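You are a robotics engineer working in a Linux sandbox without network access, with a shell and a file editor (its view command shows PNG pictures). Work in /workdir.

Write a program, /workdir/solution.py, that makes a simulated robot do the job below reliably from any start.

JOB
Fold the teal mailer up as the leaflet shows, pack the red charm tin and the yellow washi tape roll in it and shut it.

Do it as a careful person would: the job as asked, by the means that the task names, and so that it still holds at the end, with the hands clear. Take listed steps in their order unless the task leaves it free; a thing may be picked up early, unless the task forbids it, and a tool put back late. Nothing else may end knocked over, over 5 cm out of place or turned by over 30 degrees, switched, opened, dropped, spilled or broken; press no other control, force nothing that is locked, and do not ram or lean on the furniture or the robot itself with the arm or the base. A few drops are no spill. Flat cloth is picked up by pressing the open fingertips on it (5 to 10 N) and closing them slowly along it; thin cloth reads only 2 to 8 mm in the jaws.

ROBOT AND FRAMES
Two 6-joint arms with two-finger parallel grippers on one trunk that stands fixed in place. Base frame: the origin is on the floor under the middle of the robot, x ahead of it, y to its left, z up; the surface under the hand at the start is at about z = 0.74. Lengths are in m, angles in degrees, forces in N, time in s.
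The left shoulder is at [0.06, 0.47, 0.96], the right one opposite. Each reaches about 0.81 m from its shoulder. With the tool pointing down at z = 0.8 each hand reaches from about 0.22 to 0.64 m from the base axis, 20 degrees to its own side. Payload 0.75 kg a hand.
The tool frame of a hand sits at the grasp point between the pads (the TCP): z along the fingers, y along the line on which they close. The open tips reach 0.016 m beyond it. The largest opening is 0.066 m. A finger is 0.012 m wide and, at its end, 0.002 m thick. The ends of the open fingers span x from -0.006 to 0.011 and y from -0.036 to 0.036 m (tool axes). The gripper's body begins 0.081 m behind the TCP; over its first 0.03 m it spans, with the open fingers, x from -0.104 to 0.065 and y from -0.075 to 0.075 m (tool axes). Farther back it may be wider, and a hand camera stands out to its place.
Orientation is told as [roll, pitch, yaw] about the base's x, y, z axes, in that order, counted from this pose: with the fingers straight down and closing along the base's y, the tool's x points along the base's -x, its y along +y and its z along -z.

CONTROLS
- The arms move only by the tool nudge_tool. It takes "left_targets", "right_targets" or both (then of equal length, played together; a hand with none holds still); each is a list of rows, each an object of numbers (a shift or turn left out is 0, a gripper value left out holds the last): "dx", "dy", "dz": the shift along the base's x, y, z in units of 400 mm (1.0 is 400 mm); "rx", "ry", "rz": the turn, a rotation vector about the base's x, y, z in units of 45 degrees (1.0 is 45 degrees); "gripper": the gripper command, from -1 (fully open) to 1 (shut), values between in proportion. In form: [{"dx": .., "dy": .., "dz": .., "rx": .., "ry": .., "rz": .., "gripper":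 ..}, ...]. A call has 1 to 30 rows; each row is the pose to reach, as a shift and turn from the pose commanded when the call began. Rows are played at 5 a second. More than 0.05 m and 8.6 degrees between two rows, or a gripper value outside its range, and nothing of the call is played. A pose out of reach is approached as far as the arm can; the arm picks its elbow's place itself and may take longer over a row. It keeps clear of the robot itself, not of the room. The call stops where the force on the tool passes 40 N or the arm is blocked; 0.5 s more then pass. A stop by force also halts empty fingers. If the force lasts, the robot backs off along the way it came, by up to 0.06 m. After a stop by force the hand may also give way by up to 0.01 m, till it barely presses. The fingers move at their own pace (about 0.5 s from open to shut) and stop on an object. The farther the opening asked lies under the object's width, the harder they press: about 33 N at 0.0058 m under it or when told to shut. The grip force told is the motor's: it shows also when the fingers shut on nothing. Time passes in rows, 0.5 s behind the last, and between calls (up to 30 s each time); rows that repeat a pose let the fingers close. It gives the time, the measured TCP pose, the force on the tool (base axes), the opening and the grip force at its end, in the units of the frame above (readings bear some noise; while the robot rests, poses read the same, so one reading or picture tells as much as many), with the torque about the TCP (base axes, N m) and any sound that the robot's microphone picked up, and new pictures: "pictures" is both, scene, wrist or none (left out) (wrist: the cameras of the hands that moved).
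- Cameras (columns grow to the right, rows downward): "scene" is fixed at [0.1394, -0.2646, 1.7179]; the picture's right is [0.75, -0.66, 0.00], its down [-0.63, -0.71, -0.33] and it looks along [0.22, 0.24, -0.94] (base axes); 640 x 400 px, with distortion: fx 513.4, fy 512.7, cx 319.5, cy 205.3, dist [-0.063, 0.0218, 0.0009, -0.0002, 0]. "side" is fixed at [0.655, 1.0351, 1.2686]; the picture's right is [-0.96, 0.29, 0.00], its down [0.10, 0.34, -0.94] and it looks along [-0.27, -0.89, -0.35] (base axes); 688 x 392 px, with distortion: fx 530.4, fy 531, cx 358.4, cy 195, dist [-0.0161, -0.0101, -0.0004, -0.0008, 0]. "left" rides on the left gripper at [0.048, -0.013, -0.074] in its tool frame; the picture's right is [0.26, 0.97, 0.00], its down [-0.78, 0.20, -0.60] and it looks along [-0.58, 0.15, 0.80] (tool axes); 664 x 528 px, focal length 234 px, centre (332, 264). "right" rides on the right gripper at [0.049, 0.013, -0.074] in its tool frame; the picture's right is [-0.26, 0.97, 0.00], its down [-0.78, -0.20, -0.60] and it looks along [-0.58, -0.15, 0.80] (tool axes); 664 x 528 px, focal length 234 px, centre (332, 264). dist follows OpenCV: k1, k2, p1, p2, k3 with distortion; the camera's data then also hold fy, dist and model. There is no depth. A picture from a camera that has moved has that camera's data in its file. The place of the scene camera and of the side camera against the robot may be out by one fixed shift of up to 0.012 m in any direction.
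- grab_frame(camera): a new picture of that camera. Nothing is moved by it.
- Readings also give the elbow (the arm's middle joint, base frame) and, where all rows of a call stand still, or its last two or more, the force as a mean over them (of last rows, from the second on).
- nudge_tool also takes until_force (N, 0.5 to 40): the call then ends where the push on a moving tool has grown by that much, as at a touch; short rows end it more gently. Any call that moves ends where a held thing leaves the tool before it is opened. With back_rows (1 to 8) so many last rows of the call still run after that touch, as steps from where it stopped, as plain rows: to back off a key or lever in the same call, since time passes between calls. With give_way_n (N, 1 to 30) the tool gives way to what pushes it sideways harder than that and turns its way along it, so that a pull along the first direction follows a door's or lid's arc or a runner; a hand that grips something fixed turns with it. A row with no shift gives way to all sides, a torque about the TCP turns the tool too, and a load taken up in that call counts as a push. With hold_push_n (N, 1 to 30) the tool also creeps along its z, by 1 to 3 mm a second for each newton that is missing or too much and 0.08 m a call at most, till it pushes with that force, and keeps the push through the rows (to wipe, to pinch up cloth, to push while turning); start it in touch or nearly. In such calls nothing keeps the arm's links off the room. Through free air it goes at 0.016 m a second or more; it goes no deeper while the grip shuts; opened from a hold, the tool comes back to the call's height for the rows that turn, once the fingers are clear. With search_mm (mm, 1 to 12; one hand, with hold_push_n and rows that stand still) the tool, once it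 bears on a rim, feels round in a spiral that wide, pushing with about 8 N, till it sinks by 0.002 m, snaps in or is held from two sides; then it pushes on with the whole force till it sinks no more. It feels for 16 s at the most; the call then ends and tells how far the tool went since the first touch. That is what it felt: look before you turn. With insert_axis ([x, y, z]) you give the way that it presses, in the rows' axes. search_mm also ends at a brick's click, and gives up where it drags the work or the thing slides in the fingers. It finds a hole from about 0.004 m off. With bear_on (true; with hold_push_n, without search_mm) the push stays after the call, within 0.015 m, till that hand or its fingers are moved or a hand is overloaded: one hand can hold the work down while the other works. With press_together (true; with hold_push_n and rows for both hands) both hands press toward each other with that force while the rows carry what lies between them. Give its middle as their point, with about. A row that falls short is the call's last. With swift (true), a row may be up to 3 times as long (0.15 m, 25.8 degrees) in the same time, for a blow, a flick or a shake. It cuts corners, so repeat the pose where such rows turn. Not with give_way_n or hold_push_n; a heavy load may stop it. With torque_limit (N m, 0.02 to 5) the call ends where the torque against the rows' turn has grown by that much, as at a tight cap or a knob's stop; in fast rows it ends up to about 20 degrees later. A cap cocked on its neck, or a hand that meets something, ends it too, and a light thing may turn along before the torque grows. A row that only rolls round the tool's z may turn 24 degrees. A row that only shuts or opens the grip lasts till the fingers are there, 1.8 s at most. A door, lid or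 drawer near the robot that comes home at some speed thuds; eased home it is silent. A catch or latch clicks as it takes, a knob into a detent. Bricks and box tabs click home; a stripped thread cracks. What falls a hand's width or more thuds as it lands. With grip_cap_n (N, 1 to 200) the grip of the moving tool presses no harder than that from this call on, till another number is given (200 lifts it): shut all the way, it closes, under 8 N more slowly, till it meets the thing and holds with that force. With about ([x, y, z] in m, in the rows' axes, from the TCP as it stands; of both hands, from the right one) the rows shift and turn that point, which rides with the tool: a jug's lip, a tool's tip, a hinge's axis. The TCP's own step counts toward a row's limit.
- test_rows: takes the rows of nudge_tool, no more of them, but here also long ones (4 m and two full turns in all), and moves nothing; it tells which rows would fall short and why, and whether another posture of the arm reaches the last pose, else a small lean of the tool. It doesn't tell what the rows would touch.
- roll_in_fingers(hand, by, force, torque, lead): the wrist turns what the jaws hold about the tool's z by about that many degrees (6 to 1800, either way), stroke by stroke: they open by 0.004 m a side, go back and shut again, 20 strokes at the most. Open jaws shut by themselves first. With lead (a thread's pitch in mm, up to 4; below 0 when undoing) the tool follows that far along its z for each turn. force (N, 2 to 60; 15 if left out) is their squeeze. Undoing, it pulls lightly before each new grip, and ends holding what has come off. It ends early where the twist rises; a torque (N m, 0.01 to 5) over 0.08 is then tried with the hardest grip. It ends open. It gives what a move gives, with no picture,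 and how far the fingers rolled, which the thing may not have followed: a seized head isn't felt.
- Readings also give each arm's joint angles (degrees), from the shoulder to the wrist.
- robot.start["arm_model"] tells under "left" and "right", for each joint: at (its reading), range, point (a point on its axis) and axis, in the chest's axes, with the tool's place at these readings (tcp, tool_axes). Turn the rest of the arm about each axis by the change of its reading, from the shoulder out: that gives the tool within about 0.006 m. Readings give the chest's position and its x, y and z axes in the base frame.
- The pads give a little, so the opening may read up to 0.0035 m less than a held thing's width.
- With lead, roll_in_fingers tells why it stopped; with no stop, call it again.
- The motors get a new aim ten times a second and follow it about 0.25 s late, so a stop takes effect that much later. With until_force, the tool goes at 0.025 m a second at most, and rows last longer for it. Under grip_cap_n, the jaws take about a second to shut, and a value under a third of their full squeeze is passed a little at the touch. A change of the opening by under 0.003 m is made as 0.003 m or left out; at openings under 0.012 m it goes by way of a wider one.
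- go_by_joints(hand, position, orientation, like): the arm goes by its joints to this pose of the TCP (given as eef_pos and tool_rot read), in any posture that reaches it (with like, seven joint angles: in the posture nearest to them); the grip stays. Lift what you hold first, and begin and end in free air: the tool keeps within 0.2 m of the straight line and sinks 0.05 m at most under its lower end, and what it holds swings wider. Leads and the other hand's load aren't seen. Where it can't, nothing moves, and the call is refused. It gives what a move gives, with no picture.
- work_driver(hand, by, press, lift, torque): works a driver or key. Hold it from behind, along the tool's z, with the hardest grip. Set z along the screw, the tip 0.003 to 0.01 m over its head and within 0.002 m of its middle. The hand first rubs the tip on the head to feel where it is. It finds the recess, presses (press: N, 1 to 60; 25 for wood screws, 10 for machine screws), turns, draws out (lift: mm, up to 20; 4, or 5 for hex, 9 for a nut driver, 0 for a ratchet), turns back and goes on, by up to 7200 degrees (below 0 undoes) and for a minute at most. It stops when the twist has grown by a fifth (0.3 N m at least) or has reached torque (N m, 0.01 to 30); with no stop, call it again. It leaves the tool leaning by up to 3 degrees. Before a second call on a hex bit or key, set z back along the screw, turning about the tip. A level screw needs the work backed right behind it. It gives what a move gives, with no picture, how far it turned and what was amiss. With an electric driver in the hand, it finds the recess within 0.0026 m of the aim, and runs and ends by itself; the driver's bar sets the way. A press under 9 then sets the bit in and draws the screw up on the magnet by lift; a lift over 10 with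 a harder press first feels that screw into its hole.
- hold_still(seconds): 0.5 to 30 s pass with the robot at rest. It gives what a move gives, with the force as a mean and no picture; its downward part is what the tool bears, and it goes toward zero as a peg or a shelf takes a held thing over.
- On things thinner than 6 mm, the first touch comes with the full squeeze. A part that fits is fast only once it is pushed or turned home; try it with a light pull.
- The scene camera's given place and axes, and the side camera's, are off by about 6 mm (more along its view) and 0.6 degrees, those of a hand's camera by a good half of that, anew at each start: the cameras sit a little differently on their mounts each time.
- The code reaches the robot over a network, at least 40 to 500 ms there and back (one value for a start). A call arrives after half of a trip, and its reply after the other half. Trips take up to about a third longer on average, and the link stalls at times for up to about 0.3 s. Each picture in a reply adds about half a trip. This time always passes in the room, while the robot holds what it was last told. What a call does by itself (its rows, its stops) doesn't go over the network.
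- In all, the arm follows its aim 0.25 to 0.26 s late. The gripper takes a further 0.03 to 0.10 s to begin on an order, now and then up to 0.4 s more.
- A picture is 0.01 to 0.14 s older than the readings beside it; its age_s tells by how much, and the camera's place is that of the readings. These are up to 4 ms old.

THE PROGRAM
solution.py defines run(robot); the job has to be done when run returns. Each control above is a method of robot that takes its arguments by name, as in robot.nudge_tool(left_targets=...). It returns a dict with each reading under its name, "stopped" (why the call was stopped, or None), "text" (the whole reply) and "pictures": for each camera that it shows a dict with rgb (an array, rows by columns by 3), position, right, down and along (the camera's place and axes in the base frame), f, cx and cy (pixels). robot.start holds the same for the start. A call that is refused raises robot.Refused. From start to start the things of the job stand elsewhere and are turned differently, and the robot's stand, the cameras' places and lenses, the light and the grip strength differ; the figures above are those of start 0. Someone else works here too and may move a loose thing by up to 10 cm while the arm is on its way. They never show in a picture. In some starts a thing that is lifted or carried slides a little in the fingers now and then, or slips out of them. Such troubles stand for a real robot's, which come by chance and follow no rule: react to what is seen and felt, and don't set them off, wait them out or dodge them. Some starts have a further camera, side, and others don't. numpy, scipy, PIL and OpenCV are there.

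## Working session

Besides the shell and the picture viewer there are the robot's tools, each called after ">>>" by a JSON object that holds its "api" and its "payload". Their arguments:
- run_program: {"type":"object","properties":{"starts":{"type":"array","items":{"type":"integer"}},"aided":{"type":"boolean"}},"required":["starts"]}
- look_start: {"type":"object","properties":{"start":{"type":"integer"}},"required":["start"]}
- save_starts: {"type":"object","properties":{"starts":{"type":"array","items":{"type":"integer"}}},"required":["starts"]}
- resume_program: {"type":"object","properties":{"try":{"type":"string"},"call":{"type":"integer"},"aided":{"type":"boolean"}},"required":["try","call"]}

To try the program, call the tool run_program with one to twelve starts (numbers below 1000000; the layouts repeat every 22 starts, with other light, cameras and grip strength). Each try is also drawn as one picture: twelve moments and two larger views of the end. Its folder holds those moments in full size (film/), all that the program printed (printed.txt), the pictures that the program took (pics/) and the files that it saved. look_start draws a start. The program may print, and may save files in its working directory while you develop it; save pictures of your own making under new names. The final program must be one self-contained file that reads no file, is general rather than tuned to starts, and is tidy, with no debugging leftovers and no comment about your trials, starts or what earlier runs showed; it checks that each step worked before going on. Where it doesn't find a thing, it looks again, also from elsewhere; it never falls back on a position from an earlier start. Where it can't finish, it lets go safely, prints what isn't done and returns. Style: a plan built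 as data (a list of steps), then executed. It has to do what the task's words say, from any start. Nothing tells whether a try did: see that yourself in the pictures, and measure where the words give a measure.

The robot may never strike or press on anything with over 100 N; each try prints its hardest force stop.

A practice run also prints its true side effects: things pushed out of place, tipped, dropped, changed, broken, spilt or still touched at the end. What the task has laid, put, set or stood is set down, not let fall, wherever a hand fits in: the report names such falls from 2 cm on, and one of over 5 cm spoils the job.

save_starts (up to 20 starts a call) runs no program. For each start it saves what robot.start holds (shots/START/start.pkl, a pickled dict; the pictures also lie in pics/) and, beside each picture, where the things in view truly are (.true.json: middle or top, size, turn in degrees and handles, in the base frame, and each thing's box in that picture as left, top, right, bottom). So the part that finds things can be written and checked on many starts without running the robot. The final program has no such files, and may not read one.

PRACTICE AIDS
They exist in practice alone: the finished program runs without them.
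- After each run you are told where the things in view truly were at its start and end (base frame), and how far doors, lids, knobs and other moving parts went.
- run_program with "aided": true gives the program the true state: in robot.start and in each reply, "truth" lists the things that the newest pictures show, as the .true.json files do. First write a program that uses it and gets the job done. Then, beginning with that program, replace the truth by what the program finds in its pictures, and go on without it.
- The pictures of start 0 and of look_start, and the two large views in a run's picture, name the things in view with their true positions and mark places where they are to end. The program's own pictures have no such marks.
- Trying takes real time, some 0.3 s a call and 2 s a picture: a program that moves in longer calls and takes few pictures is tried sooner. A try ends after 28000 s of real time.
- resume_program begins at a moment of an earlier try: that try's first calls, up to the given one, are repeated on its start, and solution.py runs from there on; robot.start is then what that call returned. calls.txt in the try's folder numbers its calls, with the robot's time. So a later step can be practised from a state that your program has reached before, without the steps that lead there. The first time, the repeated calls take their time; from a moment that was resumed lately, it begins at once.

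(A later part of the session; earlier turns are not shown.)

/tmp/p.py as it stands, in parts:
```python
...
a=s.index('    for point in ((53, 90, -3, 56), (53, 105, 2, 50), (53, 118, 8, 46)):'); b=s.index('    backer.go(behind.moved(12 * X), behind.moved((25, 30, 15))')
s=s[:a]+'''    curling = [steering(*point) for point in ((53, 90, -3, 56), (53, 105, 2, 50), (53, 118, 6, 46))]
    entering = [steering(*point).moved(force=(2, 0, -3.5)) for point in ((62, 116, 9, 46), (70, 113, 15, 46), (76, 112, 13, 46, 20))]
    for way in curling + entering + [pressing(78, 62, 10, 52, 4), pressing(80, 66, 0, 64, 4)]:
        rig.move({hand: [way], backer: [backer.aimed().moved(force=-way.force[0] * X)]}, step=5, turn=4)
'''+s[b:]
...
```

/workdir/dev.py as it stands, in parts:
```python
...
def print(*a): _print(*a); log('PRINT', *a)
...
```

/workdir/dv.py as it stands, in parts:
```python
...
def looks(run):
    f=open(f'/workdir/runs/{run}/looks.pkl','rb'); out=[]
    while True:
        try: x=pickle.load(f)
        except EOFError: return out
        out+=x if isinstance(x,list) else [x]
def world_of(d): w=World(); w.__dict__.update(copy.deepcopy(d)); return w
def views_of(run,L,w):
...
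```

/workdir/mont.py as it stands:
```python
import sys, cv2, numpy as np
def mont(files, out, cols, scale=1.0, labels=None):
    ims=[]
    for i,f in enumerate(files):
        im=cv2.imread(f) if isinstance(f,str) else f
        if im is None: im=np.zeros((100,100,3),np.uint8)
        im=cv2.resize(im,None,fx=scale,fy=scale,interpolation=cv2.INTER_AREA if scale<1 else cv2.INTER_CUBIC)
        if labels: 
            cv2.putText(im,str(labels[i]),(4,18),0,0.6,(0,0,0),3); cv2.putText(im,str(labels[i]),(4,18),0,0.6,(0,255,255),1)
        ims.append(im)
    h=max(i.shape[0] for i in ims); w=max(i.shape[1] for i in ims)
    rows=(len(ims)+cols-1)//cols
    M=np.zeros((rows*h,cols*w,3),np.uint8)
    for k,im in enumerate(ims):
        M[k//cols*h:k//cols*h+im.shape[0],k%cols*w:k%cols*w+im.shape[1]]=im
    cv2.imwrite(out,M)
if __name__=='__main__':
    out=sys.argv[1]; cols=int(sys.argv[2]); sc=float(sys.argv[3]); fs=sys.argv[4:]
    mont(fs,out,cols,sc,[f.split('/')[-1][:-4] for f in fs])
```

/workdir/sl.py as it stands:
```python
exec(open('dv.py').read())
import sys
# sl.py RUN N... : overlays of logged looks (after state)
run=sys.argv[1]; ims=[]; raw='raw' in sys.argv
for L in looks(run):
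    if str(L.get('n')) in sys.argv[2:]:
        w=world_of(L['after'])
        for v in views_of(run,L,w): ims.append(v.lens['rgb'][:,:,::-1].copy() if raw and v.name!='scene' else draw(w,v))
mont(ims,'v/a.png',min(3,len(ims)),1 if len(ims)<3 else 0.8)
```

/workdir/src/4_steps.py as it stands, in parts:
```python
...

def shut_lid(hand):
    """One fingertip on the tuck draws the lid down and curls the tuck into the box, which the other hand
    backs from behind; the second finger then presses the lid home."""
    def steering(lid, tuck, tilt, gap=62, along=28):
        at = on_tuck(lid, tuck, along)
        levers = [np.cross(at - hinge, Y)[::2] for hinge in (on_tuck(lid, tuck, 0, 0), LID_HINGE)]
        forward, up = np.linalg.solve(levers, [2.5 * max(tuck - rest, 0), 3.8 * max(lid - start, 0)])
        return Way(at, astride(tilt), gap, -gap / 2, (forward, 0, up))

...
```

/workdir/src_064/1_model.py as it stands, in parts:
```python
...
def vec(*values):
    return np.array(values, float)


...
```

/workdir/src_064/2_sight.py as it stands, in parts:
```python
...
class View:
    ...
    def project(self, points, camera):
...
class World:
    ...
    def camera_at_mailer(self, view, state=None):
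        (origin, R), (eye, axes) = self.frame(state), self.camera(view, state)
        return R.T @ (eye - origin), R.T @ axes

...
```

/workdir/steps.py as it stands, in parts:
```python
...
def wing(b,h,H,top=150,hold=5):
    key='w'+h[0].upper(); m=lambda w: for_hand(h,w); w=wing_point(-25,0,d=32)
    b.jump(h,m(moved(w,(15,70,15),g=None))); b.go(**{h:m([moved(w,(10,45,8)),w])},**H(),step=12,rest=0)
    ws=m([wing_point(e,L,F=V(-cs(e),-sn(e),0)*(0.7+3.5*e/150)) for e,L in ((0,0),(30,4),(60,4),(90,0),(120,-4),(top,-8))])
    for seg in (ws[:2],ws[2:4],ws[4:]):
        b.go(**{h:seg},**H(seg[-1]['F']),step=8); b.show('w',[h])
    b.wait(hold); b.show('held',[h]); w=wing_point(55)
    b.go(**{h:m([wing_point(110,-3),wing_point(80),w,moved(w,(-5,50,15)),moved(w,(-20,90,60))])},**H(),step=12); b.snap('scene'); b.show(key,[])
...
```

```bash
cd /workdir; awk '/##### 6 /{f=1} f' runs/066_start9/log.txt | sed -n '14,52p' | cut -c1-150; echo; awk '/##### 6 /{f=1} f' runs/066_start1/log.txt | sed -n '18,40p' | cut -c1-150; cat x1.py
```

```text
=== 140 surveyed
141 251s hold_down/jump left | 5,4,0  |  
142 253s raise_front_wall/hold_down l:e(-1,1,2) w0 9N | 5,4,0  |  
143 255s hold/touch l:e(-1,1,2) w0 9N | 5,4,0  |  
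144 256s hold/touch l:e(1,-1,4) w0 23N | 7,2,0  |  
145 258s prise/jump right | 7,2,0  |  
146 LOOK r 414,-3,0 err [-3.7, -3.7, 0.4] ag [0.84] 0.6s F=-0(1) eLB=-2(-9)
147 260s raise_front_wall/prise l:e(0,0,0) w0 26N r:e(0,0,-1) w66 4N | 4,4,0  |  
148 261s prise/touch l:e(0,0,0) w0 25N r:e(0,0,1) w66 3N | 4,4,0  |  
149 262s prise/touch l:e(1,0,0) w0 25N r:e(-1,2,2) w66 21N | 4,4,0  |  
150 264s raise_front_wall/prise l:e(-3,-1,0) w0 25N r:e(0,2,0) w66 17N | 3,4,0  |  
151 266s raise_front_wall/prise l:e(-3,-1,0) w0 24N r:e(48,21,11) w66 8N | 3,4,0  |  
152 268s raise_front_wall/prise l:e(-3,-1,0) w0 24N r:e(39,22,0) w66 6N | 3,4,0  |  
153 270s raise_front_wall/prise l:e(-3,-1,0) w0 24N r:e(39,22,-3) w66 5N | 2,4,0  |  
154 273s raise_front_wall/prise l:e(-2,-1,0) w0 17N r:e(0,-1,1) w66 12N | 3,3,0  |  
155 LOOK r 414,-5,1 err [-3.4, -5.3, 0.6] ag [0.87] 0.5s F=2(0) eLB=-2(-9)
156 274s raise_front_wall/prise l:e(-2,-1,0) w0 17N r:e(-1,0,0) w66 3N | 3,5,-1  |  
157 275s prise/touch l:e(-2,-1,0) w0 16N r:e(-1,1,-1) w66 3N | 3,5,-1  |  
158 277s prise/touch l:e(-2,-1,0) w0 14N r:e(0,3,1) w66 21N | 3,5,-1  |  
159 279s raise_front_wall/prise l:e(-7,-1,0) w0 25N r:e(-1,0,0) w66 19N | 1,5,-1  |  
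160 281s raise_front_wall/prise l:e(-7,-1,0) w0 23N r:e(50,19,13) w66 6N | 1,5,-1  |  
161 283s raise_front_wall/prise l:e(-7,-1,0) w0 24N r:e(38,20,0) w66 6N | 1,5,-1  |  
162 284s raise_front_wall/prise l:e(-7,-1,0) w0 25N r:e(38,22,-4) w66 6N | 1,5,-1  |  
163 287s raise_front_wall/prise l:e(-6,-2,0) w0 20N r:e(1,0,1) w66 12N | 2,4,-1  |  
164 LOOK r 412,-7,1 err [-4.0, -6.2, 0.8] ag [0.89] 0.6s F=2(0) eLB=-2(-9)
165 289s raise_front_wall/prise l:e(-6,-2,0) w0 19N r:e(0,1,2) w66 3N | 4,6,-1  |  
166 290s prise/touch l:e(-6,-2,0) w0 19N r:e(-1,2,0) w66 3N | 4,6,-1  |  
167 292s prise/touch l:e(-5,-2,0) w0 19N r:e(0,3,1) w66 20N | 4,6,-1  |  
168 294s raise_front_wall/prise l:e(-7,-2,0) w0 27N r:e(1,-3,0) w66 19N | 3,6,0  |  
169 296s raise_front_wall/prise l:e(-7,-2,0) w0 22N r:e(49,18,14) w66 6N | 3,6,0  |  
170 297s raise_front_wall/prise l:e(-7,-2,0) w0 22N r:e(39,19,2) w66 5N | 3,6,0  |  
171 299s raise_front_wall/prise l:e(-7,-2,0) w0 23N r:e(39,22,-4) w66 6N | 3,6,0  |  
172 302s raise_front_wall/prise l:e(-5,-3,0) w0 18N r:e(0,-1,1) w66 12N | 5,4,0  |  
173 LOOK r 413,-9,1 err [-4.2, -6.4, -0.1] ag [0.9] 0.5s F=3(0) eLB=-2(-9)
174 304s raise_front_wall/prise l:e(-5,-4,0) w0 18N r:e(1,0,0) w66 9N | 4,6,0  |  
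175 305s prise/touch l:e(-5,-4,0) w0 18N r:e(2,-2,1) w66 3N | 4,6,0  |  
176 306s prise/touch l:e(-5,-3,0) w0 16N r:e(2,1,1) w66 20N | 4,6,0  |  
177 308s raise_front_wall/prise l:e(-8,-4,0) w0 24N r:e(1,-2,0) w66 17N | 3,6,0  |  
178 310s raise_front_wall/prise l:e(-9,-3,0) w0 22N r:e(48,18,13) w66 5N | 3,6,0  |  

153 259s hold/touch l:e(0,-1,3) w0 22N | 0,-3,0  |  
154 261s prise/jump right | 0,-3,0  |  
155 LOOK r 412,1,0 err [1.5, 3.7, -0.4] ag [0.86] 0.6s F=2(1) eLB=-2(-9)
156 263s raise_front_wall/prise l:e(1,-1,0) w0 22N r:e(-2,-2,2) w66 7N | -1,-4,0  |  
157 264s prise/touch l:e(1,-1,0) w0 21N r:e(-1,-4,5) w66 4N | -1,-4,0  |  
158 265s prise/touch l:e(1,-1,0) w0 20N r:e(-2,-2,8) w66 28N | -1,-4,0  |  
159 267s raise_front_wall/prise l:e(-2,-1,0) w0 24N r:e(-2,0,0) w66 21N | -4,-4,0  |  
160 269s raise_front_wall/prise l:e(-2,0,0) w0 22N r:e(0,0,0) w66 15N | -4,-4,0  | F=13 
161 271s raise_front_wall/prise l:e(-2,0,0) w0 22N r:e(1,0,3) w66 12N | -3,-4,0  | F=27 
162 272s raise_front_wall/prise l:e(-2,0,0) w0 22N r:e(3,0,4) w66 13N | -3,-4,0  | F=40 
163 275s raise_front_wall/prise l:e(-1,-1,0) w0 16N r:e(-1,-1,0) w66 12N | -3,-4,0  | F=30 
164 LOOK r 411,1,0 err [2.4, 4.1, 0.1] ag [0.69] 0.6s F=30(30) eLB=-2(-9)
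165 280s carry_out/raise_front_wall l:e(-1,-1,0) w0 15N r:e(3,2,1) w66 6N | -2,-4,0  | F=44 
166 284s carry_out/raise_front_wall l:e(0,0,0) w0 15N r:e(-1,1,3) w66 27N | 1,-4,2  | F=147 eLF=-26 eRF=-25 
167 294s carry_out/raise_front_wall  | 2,-3,2  | eLF=-30 eRF=-30 
168 297s carry_out/raise_front_wall l:e(0,1,0) w0 13N r:e(-2,-1,0) w66 6N | 2,-3,2  | F=88 eLF=-14 eRF=-14 
169 300s carry_out/raise_front_wall l:e(0,1,0) w0 13N r:e(1,-1,0) w66 8N | 2,-3,2  |  
170 301s leave/release l:e(0,0,0) w0 9N | 2,-4,2  |  
171 304s raise_front_wall/leave l:e(2,0,0) w0 10N | 2,-4,2  |  
172 306s stand_off/jump left | 2,-4,2  |  
173 307s stand_off/grip l:e(-1,0,0) w66 5N | 2,-4,2  |  
174 309s stand_off/jump right | 2,-4,2  |  
177 LOOK slr 415,-2,2 err [2.0, 1.3, -0.2] ag [0.79, 0.84, 0.81] 4.0s F=89 eLF=-14(-14) eLB=-4(-9) eRF=-14(-14)
def lift(hand, axes, push, lift, top, v=-42, down=4):
    rig = hand.rig; out = -X; radius = 58.5
    finger = WIDE / 2 * np.sign(axes[:, 1] @ out)
    beside = Way(vec(-56.5, v, 0) + (radius + 9) * out, axes, WIDE, finger)
    hand.jump(beside.moved(45 * Z)); rig.look(hand.side, creases=['front'])
    hand.go(beside.moved(25 * Z), rest=0); rig.touch({hand: beside})
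    hand.go(beside.moved(-9 * out, force=-push * out - down * Z), step=4, rest=2, share=1.12)
    centre, angle = (hand.now(finger).at - radius * out) * [1, 1, 0], 0
    log('   tip', np.round(hand.now(finger).at, 1).tolist())
    for goal in range(4, top + 1, 4):
        force = min(goal / 18, 1) * lift * spoke(out, goal + 90) - push * spoke(out, (angle + goal) / 2)
        hand.go(replace(beside, at=centre + radius * spoke(out, goal), force=force), step=4)
        arm = hand.now(finger).at - centre
        angle = np.degrees(np.arctan2(arm[2], arm @ out))
        F = true_angles()['front']
        log(f'   goal {goal} finger {angle:.1f} r {np.hypot(arm[0], arm[2]):.1f} v {arm[1]:.1f} F {F:.1f}', rig.reply['right_wrist_force'])
        if goal == 8: snap('right', f'lift{D.n}')
        if F < goal - 8: break
    hand.go(replace(beside, at=centre + radius * spoke(out, goal) + 10 * out), beside.moved(8 * out + 44 * Z), step=10)
    return true_angles()['front'] > 5
def exp(rig):
    hand = rig.hands['right']
    hold_down(hand.other, (5, 68), leaning(86, 38, 22))
    for name, a in (('base', (rot(-X, 18) @ tool(180, 12, -90), 8, 3.5, 32)), ('push11', (rot(-X, 18) @ tool(180, 12, -90), 11, 3.5, 32)),
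                    ('side8', (rot(-X, 8) @ tool(180, 12, -90), 9, 3.5, 32)), ('tilt22', (rot(-X, 15) @ tool(180, 22, -90), 9, 3.5, 32))):
        log('VARIANT', name)
        if lift(hand, *a): break
D.exp = exp
```

```bash
cd /workdir; python3 sl.py 066_start2 499 ; cat dv.py; cp v/a.png v/b.png; python3 sl.py 066_start16 606 raw
```

```text
exec(open('/workdir/src/1_model.py').read()+open('/workdir/src/2_sight.py').read())
import pickle,time,copy,glob,json
from mont import mont
np.set_printoptions(precision=1,suppress=True,linewidth=200)
def draw(w,v,scale=1):
    im=v.lens['rgb'][:,:,::-1].copy(); m=v.free<0.5; im[m]=im[m]*0.7+np.array([40,0,40]); cam=w.camera_at_mailer(v)
    k,P,px,n,faint=v.outline(cam,fold(w.angles)); win=np.clip(1.5*v.lens['f']/np.linalg.norm(P-cam[0],axis=1),1.2,10); off,s=v.edges(px,n,faint,win)
    if v.name=='scene':
        c=v.project(vec(20,0,30),cam).astype(int); x0,y0=np.clip(c-[166,132],0,[im.shape[1]-332,im.shape[0]-264]); im=cv2.resize(im[y0:y0+264,x0:x0+332],None,fx=2,fy=2,interpolation=cv2.INTER_CUBIC); px=(px-[x0,y0])*2+0.5
    for p,ok in zip(px,(np.abs(off)<=win)&(s>0.25)): cv2.circle(im,tuple(int(x) for x in np.round(p)),1,(0,255,255) if ok else (0,0,255),-1)
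    return im
def looks(run):
    f=open(f'/workdir/runs/{run}/looks.pkl','rb'); out=[]
    while True:
        try: x=pickle.load(f)
        except EOFError: return out
        out+=x if isinstance(x,list) else [x]
def world_of(d): w=World(); w.__dict__.update(copy.deepcopy(d)); return w
def views_of(run,L,w):
    V=[]
    for v in L['views']:
        if 'png' in v: im=cv2.imdecode(v['png'],1)
        else:
            grabs=[int(l.split()[0]) for l in open(f'/workdir/runs/{run}/calls.txt') if 'grab_frame' in l]
            im=cv2.imread([f for f in sorted(glob.glob(f"/workdir/runs/{run}/pics/*.png")) if '/000_' not in f][grabs.index(v['n'])])[:,:,::-1]
        V.append(View(v['name'],{**v['read'],'pictures':{v['name']:{**v['lens'],'rgb':im}}})); w.mask_robot(V[-1])
    return V
def true_place(L): m=L['truth']['teal mailer']; return np.r_[np.array(m['centre'][:2])*1000,(m['yaw']+180)%180-90]
```

View /workdir/v/b.png

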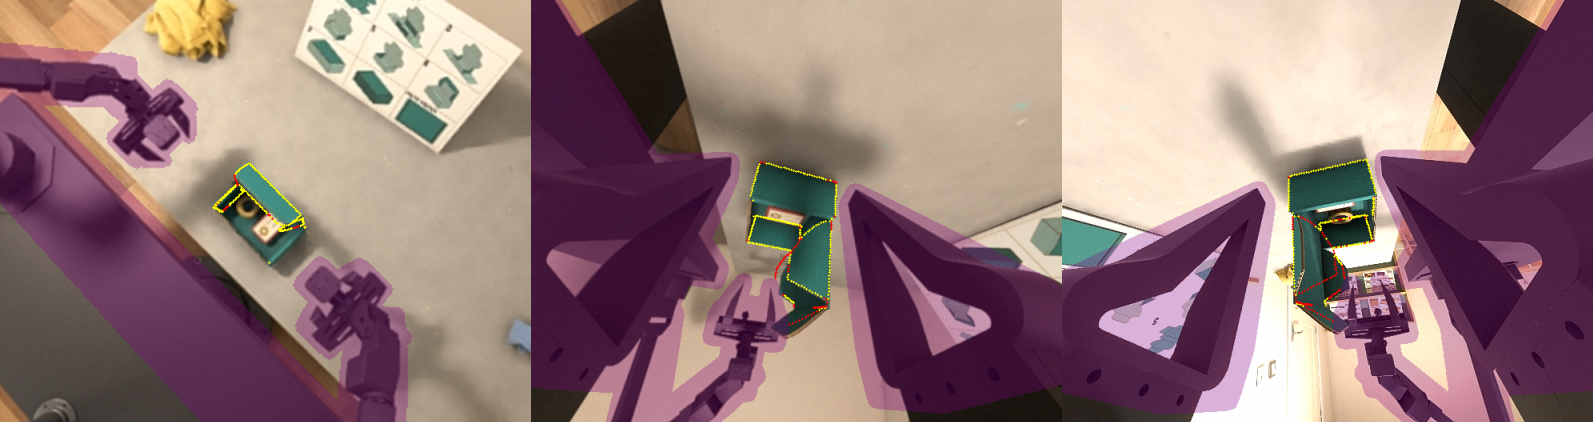

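View /workdir/v/a.png

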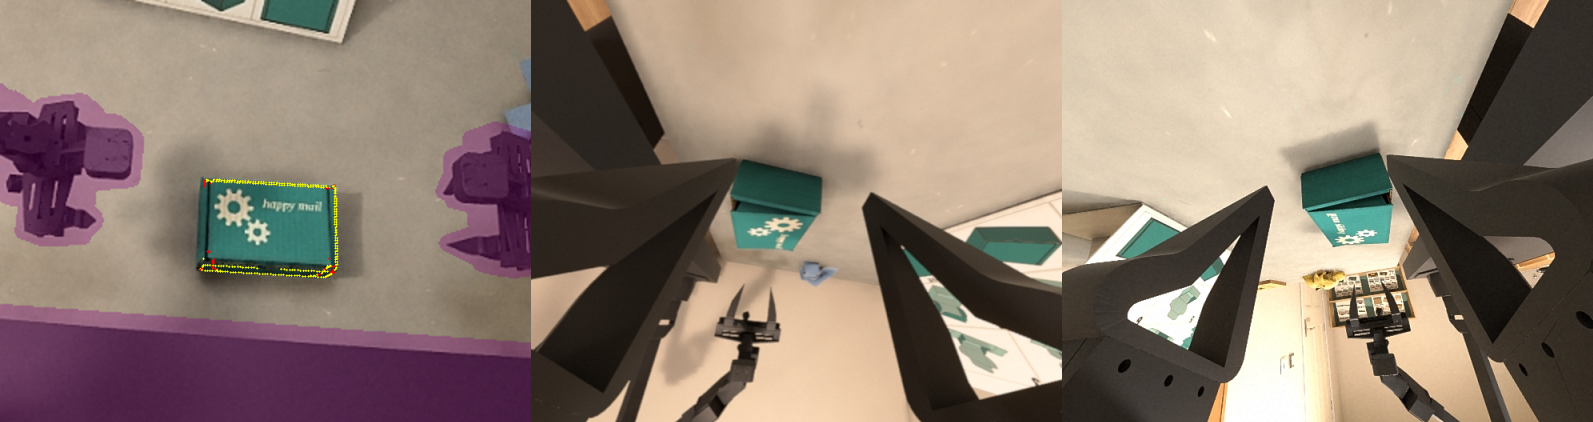

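```bash
cd /workdir; ls runs/066_start16/film | head -20; python3 - <<'E'
import cv2,glob
from mont import mont
exec(open('dv.py').read())
ims=[]
for L in looks('066_start16'):
    if L.get('n') in (588,606):
        w=world_of(L['after'])
        for v in views_of('066_start16',L,w):
            cam=w.camera_at_mailer(v); c=v.project(vec(-20,0,50),cam).astype(int)
            r=110 if L['n']==606 else 230
            im=cv2.copyMakeBorder(v.lens['rgb'][:,:,::-1],300,300,300,300,cv2.BORDER_CONSTANT)[c[1]+300-r:c[1]+300+r,c[0]+300-r:c[0]+300+r]
            ims.append(cv2.resize((255*(im/255.)**0.6).astype('uint8'),(500,500),interpolation=cv2.INTER_CUBIC))
        print(L['n'],[(k,L['truth'][k]['centre'],L['truth'][k].get('yaw')) for k in L['truth'] if 'tin' in k or 'tape' in k or k=='teal mailer'])
mont(ims,'v/a.png',3,1)
E
```

```text
00_0s.png
01_60s.png
02_146s.png
03_265s.png
04_444s.png
05_576s.png
06_754s.png
07_820s.png
08_919s.png
09_1041s.png
10_1151s.png
11_1188s.png
588 [('teal mailer', [0.354, 0.0, 0.741], -91.0), ('red charm tin', [0.359, -0.021, 0.752], 0.0), ('yellow washi tape roll', [0.355, 0.047, 0.751], -87.0)]
606 [('teal mailer', [0.33, -0.002, 0.741], -89.0), ('red charm tin', [0.335, -0.023, 0.752], 2.0), ('yellow washi tape roll', [0.33, 0.045, 0.751], -86.0)]
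```

View /workdir/v/a.png

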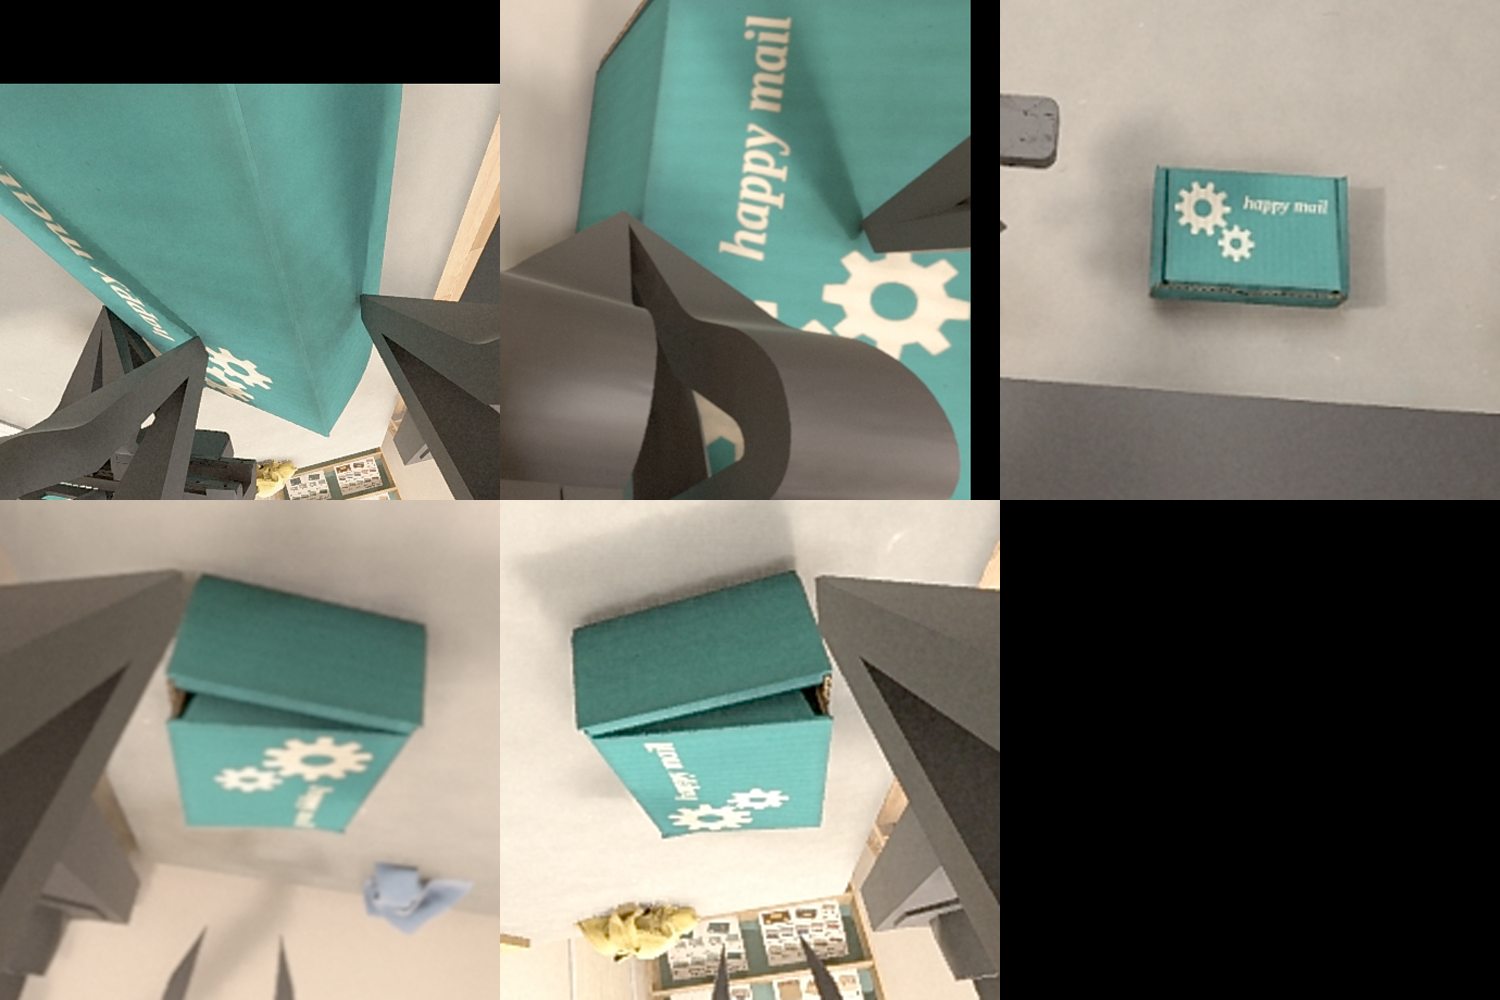

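```bash
cd /workdir
cp -r src src_066
for r in runs/066_start* runs/064_start*; do n=$(awk '/##### 17 /{f=1} f' $r/log.txt | grep -v "^##" | head -4 | sed -e 's/carry_out\///; s/shut_lid//; s/  */ /g' | cut -d' ' -f3- | tr '\n' ';' | cut -c1-210); [ -n "$n" ] && echo "${r#runs/} $n"; done; grep -h "fold_wing" runs/06[46]_start*/log.txt | grep -oE "[lr]:e\([-0-9,]+\) w0 [0-9]+N [lr]:e\([-0-9,]+\) w0 [0-9]+N .* w[LR]=[0-9]+" | sed 's/ w0//g; s/|.* w/ w/' | tr '\n' ';'
```

```text
066_start0 /jump right | 2,-4,0 | ;r:e(-1,-1,1) w62 13N | 2,-4,0 | ;r:e(0,-1,-1) w63 5N | 1,-4,0 | B=91 Lid=48 T=87 ;/jump left | 0,-5,0 | ;
066_start1 /jump right | -1,-3,0 | ;r:e(1,0,1) w62 14N | -1,-3,0 | ;r:e(0,-1,1) w62 7N | -1,-3,0 | B=91 Lid=49 T=86 ;/jump left | -1,-3,0 | ;
066_start11 /jump right | -13,-2,0 | ;r:e(0,-1,0) w62 13N | -13,-2,0 | ;r:e(-1,-1,1) w62 7N | -12,-2,0 | B=91 Lid=48 T=83 ;/jump left | -12,-2,0 | ;
066_start16 /jump right | 0,1,0 | T=51 ;r:e(1,0,2) w62 6N | 0,1,0 | ;r:e(6,4,-1) w62 6N | -37,0,-3 | B=91 Lid=6 T=64 ;/jump left | -38,0,-3 | ;
066_start2 /jump right | 1,1,0 | Lid=-1 T=51 ;r:e(-1,-1,1) w62 14N | 1,1,0 | T=56 ;r:e(9,-2,10) w62 12N | 2,1,0 | Lid=36 T=98 iR=84 wR=22 ;/jump left | 2,1,0 | Lid=44 T=91 wR=10 ;
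066_start3 /jump right | 0,1,0 | ;r:e(1,0,1) w62 13N | 0,1,0 | ;r:e(-1,-1,2) w62 7N | 0,1,0 | B=91 Lid=48 T=83 ;/jump left | 0,1,0 | ;
066_start4 /jump right | 4,-3,0 | T=51 ;r:e(-1,-1,0) w62 13N | 4,-3,0 | T=56 ;r:e(0,-1,1) w62 7N | 5,-3,0 | B=91 Lid=48 T=84 ;/jump left | 5,-3,0 | ;
066_start6 /jump right | 1,2,0 | ;r:e(-1,0,0) w62 15N | 1,2,0 | ;r:e(0,0,0) w62 6N | 1,2,0 | B=91 Lid=48 T=87 ;/jump left | 1,2,0 | ;
066_start8 /jump right | -1,-2,0 | ;r:e(1,0,1) w62 13N | -1,-2,0 | ;r:e(0,-1,1) w62 8N | -1,-1,0 | B=91 Lid=48 T=83 ;/jump left | -1,-1,0 | ;
064_start10 /jump right | 1,2,0 | ;r:e(-1,-1,0) w62 13N | 1,2,0 | ;r:e(1,0,0) w62 5N | 0,2,0 | B=91 Lid=49 T=86 ;/jump left | 0,2,0 | ;
064_start13 /jump right | 0,1,0 | ;r:e(-1,0,1) w62 14N | 0,1,0 | ;r:e(0,0,0) w62 8N | 0,1,0 | B=91 Lid=50 T=84 ;/jump left | 0,1,0 | ;
064_start19 /jump right | 2,0,0 | ;r:e(0,0,1) w62 14N | 2,0,0 | ;r:e(-1,-2,1) w62 8N | 2,0,0 | B=91 Lid=49 T=81 ;/jump left | 2,0,0 | ;
064_start5 /jump right | 1,-3,-1 | T=52 ;r:e(0,1,0) w62 15N | 1,-3,-1 | ;r:e(2,-1,3) w62 7N | 1,-3,-1 | B=91 Lid=44 T=89 ;/jump left | 1,-3,-1 | ;
064_start7 /jump right | -7,1,1 | ;r:e(0,-1,1) w62 13N | -7,1,1 | ;r:e(-2,-1,-2) w62 8N | -7,1,1 | B=91 Lid=49 T=84 ;/jump left | -7,1,1 | ;
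l:e(3,0,5) 7N r:e(1,-1,0) 24N  wL=157;l:e(1,-1,0) 24N r:e(25,22,4) 10N  wR=54;l:e(-3,-4,0) 23N r:e(0,0,1) 9N  wR=34;l:e(0,-1,0) 23N r:e(3,0,4) 6N  wR=158;l:e(0,-2,0) 23N r:e(-1,-2,0) 8N  wR=93;l:e(3,1,3) 8N r:e(1,-1,0) 24N  wL=161;l:e(1,-1,0) 26N r:e(3,0,3) 7N  wR=160;l:e(2,-1,4) 7N r:e(1,-1,0) 23N  wL=158;l:e(0,-1,0) 23N r:e(3,0,4) 9N  wR=158;l:e(2,-1,5) 7N r:e(0,-1,-1) 24N  wL=158;l:e(0,-1,0) 23N r:e(25,23,4) 10N  wR=55;l:e(0,-1,0) 23N r:e(3,0,4) 5N  wR=163;l:e(0,-1,0) 21N r:e(0,0,1) 10N  wR=96;l:e(1,1,4) 6N r:e(1,-1,0) 24N  wL=158;l:e(1,-1,0) 24N r:e(3,-1,3) 8N  wR=158;l:e(1,-2,0) 22N r:e(0,1,1) 9N  wR=93;l:e(3,0,4) 6N r:e(0,-1,0) 24N  wL=157;l:e(0,-1,0) 23N r:e(3,1,4) 9N  wR=156;l:e(2,1,3) 7N r:e(1,-1,0) 23N  wL=156;l:e(1,-1,0) 22N r:e(3,0,3) 7N  wR=157;l:e(1,2,1) 6N r:e(1,-1,0) 25N  wL=156;l:e(1,-1,0) 24N r:e(3,0,3) 7N  wR=162;l:e(0,-2,0) 22N r:e(0,0,0) 8N  wR=95;l:e(25,21,4) 9N r:e(1,-1,0) 24N  wL=54;l:e(3,0,3) 6N r:e(0,-1,0) 24N  wL=160;l:e(1,-1,0) 24N r:e(2,0,4) 8N  wR=158;l:e(2,0,4) 8N r:e(0,-2,0) 25N  wL=157;l:e(1,-1,0) 24N r:e(26,21,4) 10N  wR=56;l:e(2,0,4) 7N r:e(1,-1,-1) 23N  wL=161;l:e(1,-1,0) 24N r:e(2,0,3) 7N  wR=156;l:e(0,-2,0) 21N r:e(2,0,-1) 8N  wR=92;l:e(1,0,3) 6N r:e(1,-1,0) 24N  wL=159;l:e(0,-1,-1) 25N r:e(27,22,5) 10N  wR=56;l:e(0,-1,-1) 23N r:e(2,0,3) 5N  wR=161;l:e(0,-1,-1) 23N r:e(1,0,-1) 9N  wR=95;l:e(2,0,4) 5N r:e(1,-1,-1) 23N  wL=158;l:e(1,-1,0) 25N r:e(2,1,2) 6N  wR=155;l:e(3,0,4) 8N r:e(1,-1,0) 23N  wL=154;l:e(1,-1,0) 24N r:e(3,1,2) 5N  wR=156;
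```

```bash
cd /workdir; for r in runs/066_start*; do echo "${r#runs/} $(awk '/=== .* surveyed/{s=$2} /^##### /{printf "%s:%s ", $2, s}' $r/log.txt)"; done; cat ed.py; cat dry.py | head -40; cat resume.txt | tail -3
```

```text
066_start0 0: 1:10 2:31 3:31 4:52 5:100 6:120 7:162 8:188 9:214 10:234 11:291 12:359 13:404 14:425 15:439 16:458 17:477 
066_start1 0: 1:10 2:31 3:31 4:44 5:115 6:135 7:177 8:203 9:229 10:249 11:305 12:361 13:398 14:419 15:433 16:452 17:471 
066_start11 0: 1:10 2:31 3:31 4:48 5:96 6:117 7:159 8:185 9:211 10:231 11:286 12:353 13:398 14:419 15:433 16:452 17:471 
066_start16 0: 1:10 2:31 3:44 4:44 5:149 6:169 7:211 8:237 9:263 10:283 11:340 12:397 13:442 14:463 15:477 16:515 17:534 
066_start2 0: 1:10 2:31 3:31 4:44 5:106 6:126 7:168 8:194 9:220 10:240 11:296 12:365 13:426 14:447 15:461 16:480 17:499 
066_start3 0: 1:10 2:31 3:44 4:44 5:96 6:117 7:159 8:185 9:211 10:231 11:286 12:354 13:399 14:416 15:430 16:449 17:468 
066_start4 0: 1:10 2:31 3:52 4:52 5:108 6:128 7:170 8:196 9:222 10:242 11:298 12:365 13:410 14:431 15:445 16:464 17:502 
066_start6 0: 1:10 2:31 3:31 4:31 5:87 6:107 7:149 8:175 9:201 10:221 11:278 12:345 13:382 14:403 15:417 16:436 17:455 
066_start8 0: 1:10 2:31 3:31 4:44 5:127 6:148 7:199 8:225 9:251 10:271 11:328 12:385 13:422 14:443 15:457 16:476 17:495 
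066_start9 0: 1:10 2:31 3:31 4:44 5:106 6:126 
def sub(f,a,b):
    f={'1':'src/1_model.py','2':'src/2_sight.py','3':'src/3_motion.py','4':'src/4_steps.py','5':'src/5_plan.py'}.get(str(f),f)
    s=open('/workdir/'+f).read(); assert s.count(a)==1,(f,a,s.count(a)); open('/workdir/'+f,'w').write(s.replace(a,b))
import glob,sys,pickle,json,inspect
exec(''.join(open(f).read() for f in sorted(glob.glob('/workdir/src/[1-5]_*.py'))))
np.set_printoptions(precision=0,suppress=True,linewidth=200)
from scipy.spatial import cKDTree
def surf(c,n=7):
    s=np.linspace(0,1,n)[:,None,None,None]; return np.unique((c[:,None]*s+c*(1-s)).reshape(-1,3).round(1),axis=0)
from functools import lru_cache
@lru_cache(None)
def shape(side,w):
    a=w/2; y=-13*SIGN[side]
    F=[np.vstack([cuboid((-3,7),(s*a,s*(a+2)),(16,)),cuboid((-30,20),(s*(a+7),s*(a+33)),(-60,-80))]) for s in (1,-1)]
    return [surf(b) for b in F+[cuboid((-22,22),(-75,75),(-100,-78)),cuboid((-28,28),(-25,25),(-215,-81)),cuboid((-108,-40),(-23,23),(-148,-98)),cuboid((25,65),(y-10,y+10),(-92,-68))]]
def parts(side,q,w):
    p,R=forward(side,q); return [b@R.T+p for b in shape(side,round(w))]+[surf(b,7) for b in bodies(side,q,w)[6:]]
PN=['fing','fing','rail','neck','motor','cam','upper','fore']
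def panel_clear(P,world,angles):
    o,R=world.frame(); P=(P-o)@R; best=(999,'')
    for name,faces,(A,t) in zip(NAMES,SLABS,fold(angles).values()):
        d=(((P-t)@A)@faces[:,:3].T+faces[:,3]).max(1).min(); best=min(best,(d,name))
    return best
def slab_clear(P): return np.maximum(P[:,0]-180,np.maximum(P[:,2]-833,780-P[:,2])).min()
def where():
    st=[f.function for f in inspect.stack(0)]; skip={'where','note','check','nudge_tool','go_by_joints','call','play','move','go','swing','jump','shift','grip','touch','hold','release','<lambda>','<genexpr>'}
    return '/'.join([s for s in st if s not in skip][:2][::-1])
LO=vec(-180,-105,-100,-175,-105,-175); HI=vec(180,70,178,175,126,175)
class Fake:
    class Refused(Exception): pass
    def __init__(s,start):
        s.start=start; s.q={h:joints_read(start,h) for h in SIGN}; s.w={h:66. for h in SIGN}; s.seen={}; s.after={}; s.t=0
    def reply(s):
        r={'text':'','stopped':None}
        for h in SIGN:
            p,R=forward(h,s.q[h]); r[h+'_eef_pos']=p/1000; r[h+'_tool_rot']=Rotation.from_matrix(R@DOWN).as_euler('xyz',degrees=True); r[h+'_joint angles']=np.insert(s.q[h],2,0); r[h+'_width']=s.w[h]/1000
        return r
    def note(s,kind,val,txt=''):
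        k=(where(),kind)
        if k not in s.seen or val<s.seen[k][0]: s.seen[k]=(val,txt)
    def check(s,h,q,jump):
        P=parts(h,q,s.w[h]); w=s.rig.world; o=[x for x in SIGN if x!=h][0]; tag='J ' if jump else ''
        m=np.minimum(q-LO,HI-q)
056_start19/state261.pkl
061_start19/state475.pkl
064_start3/state129.pkl
```

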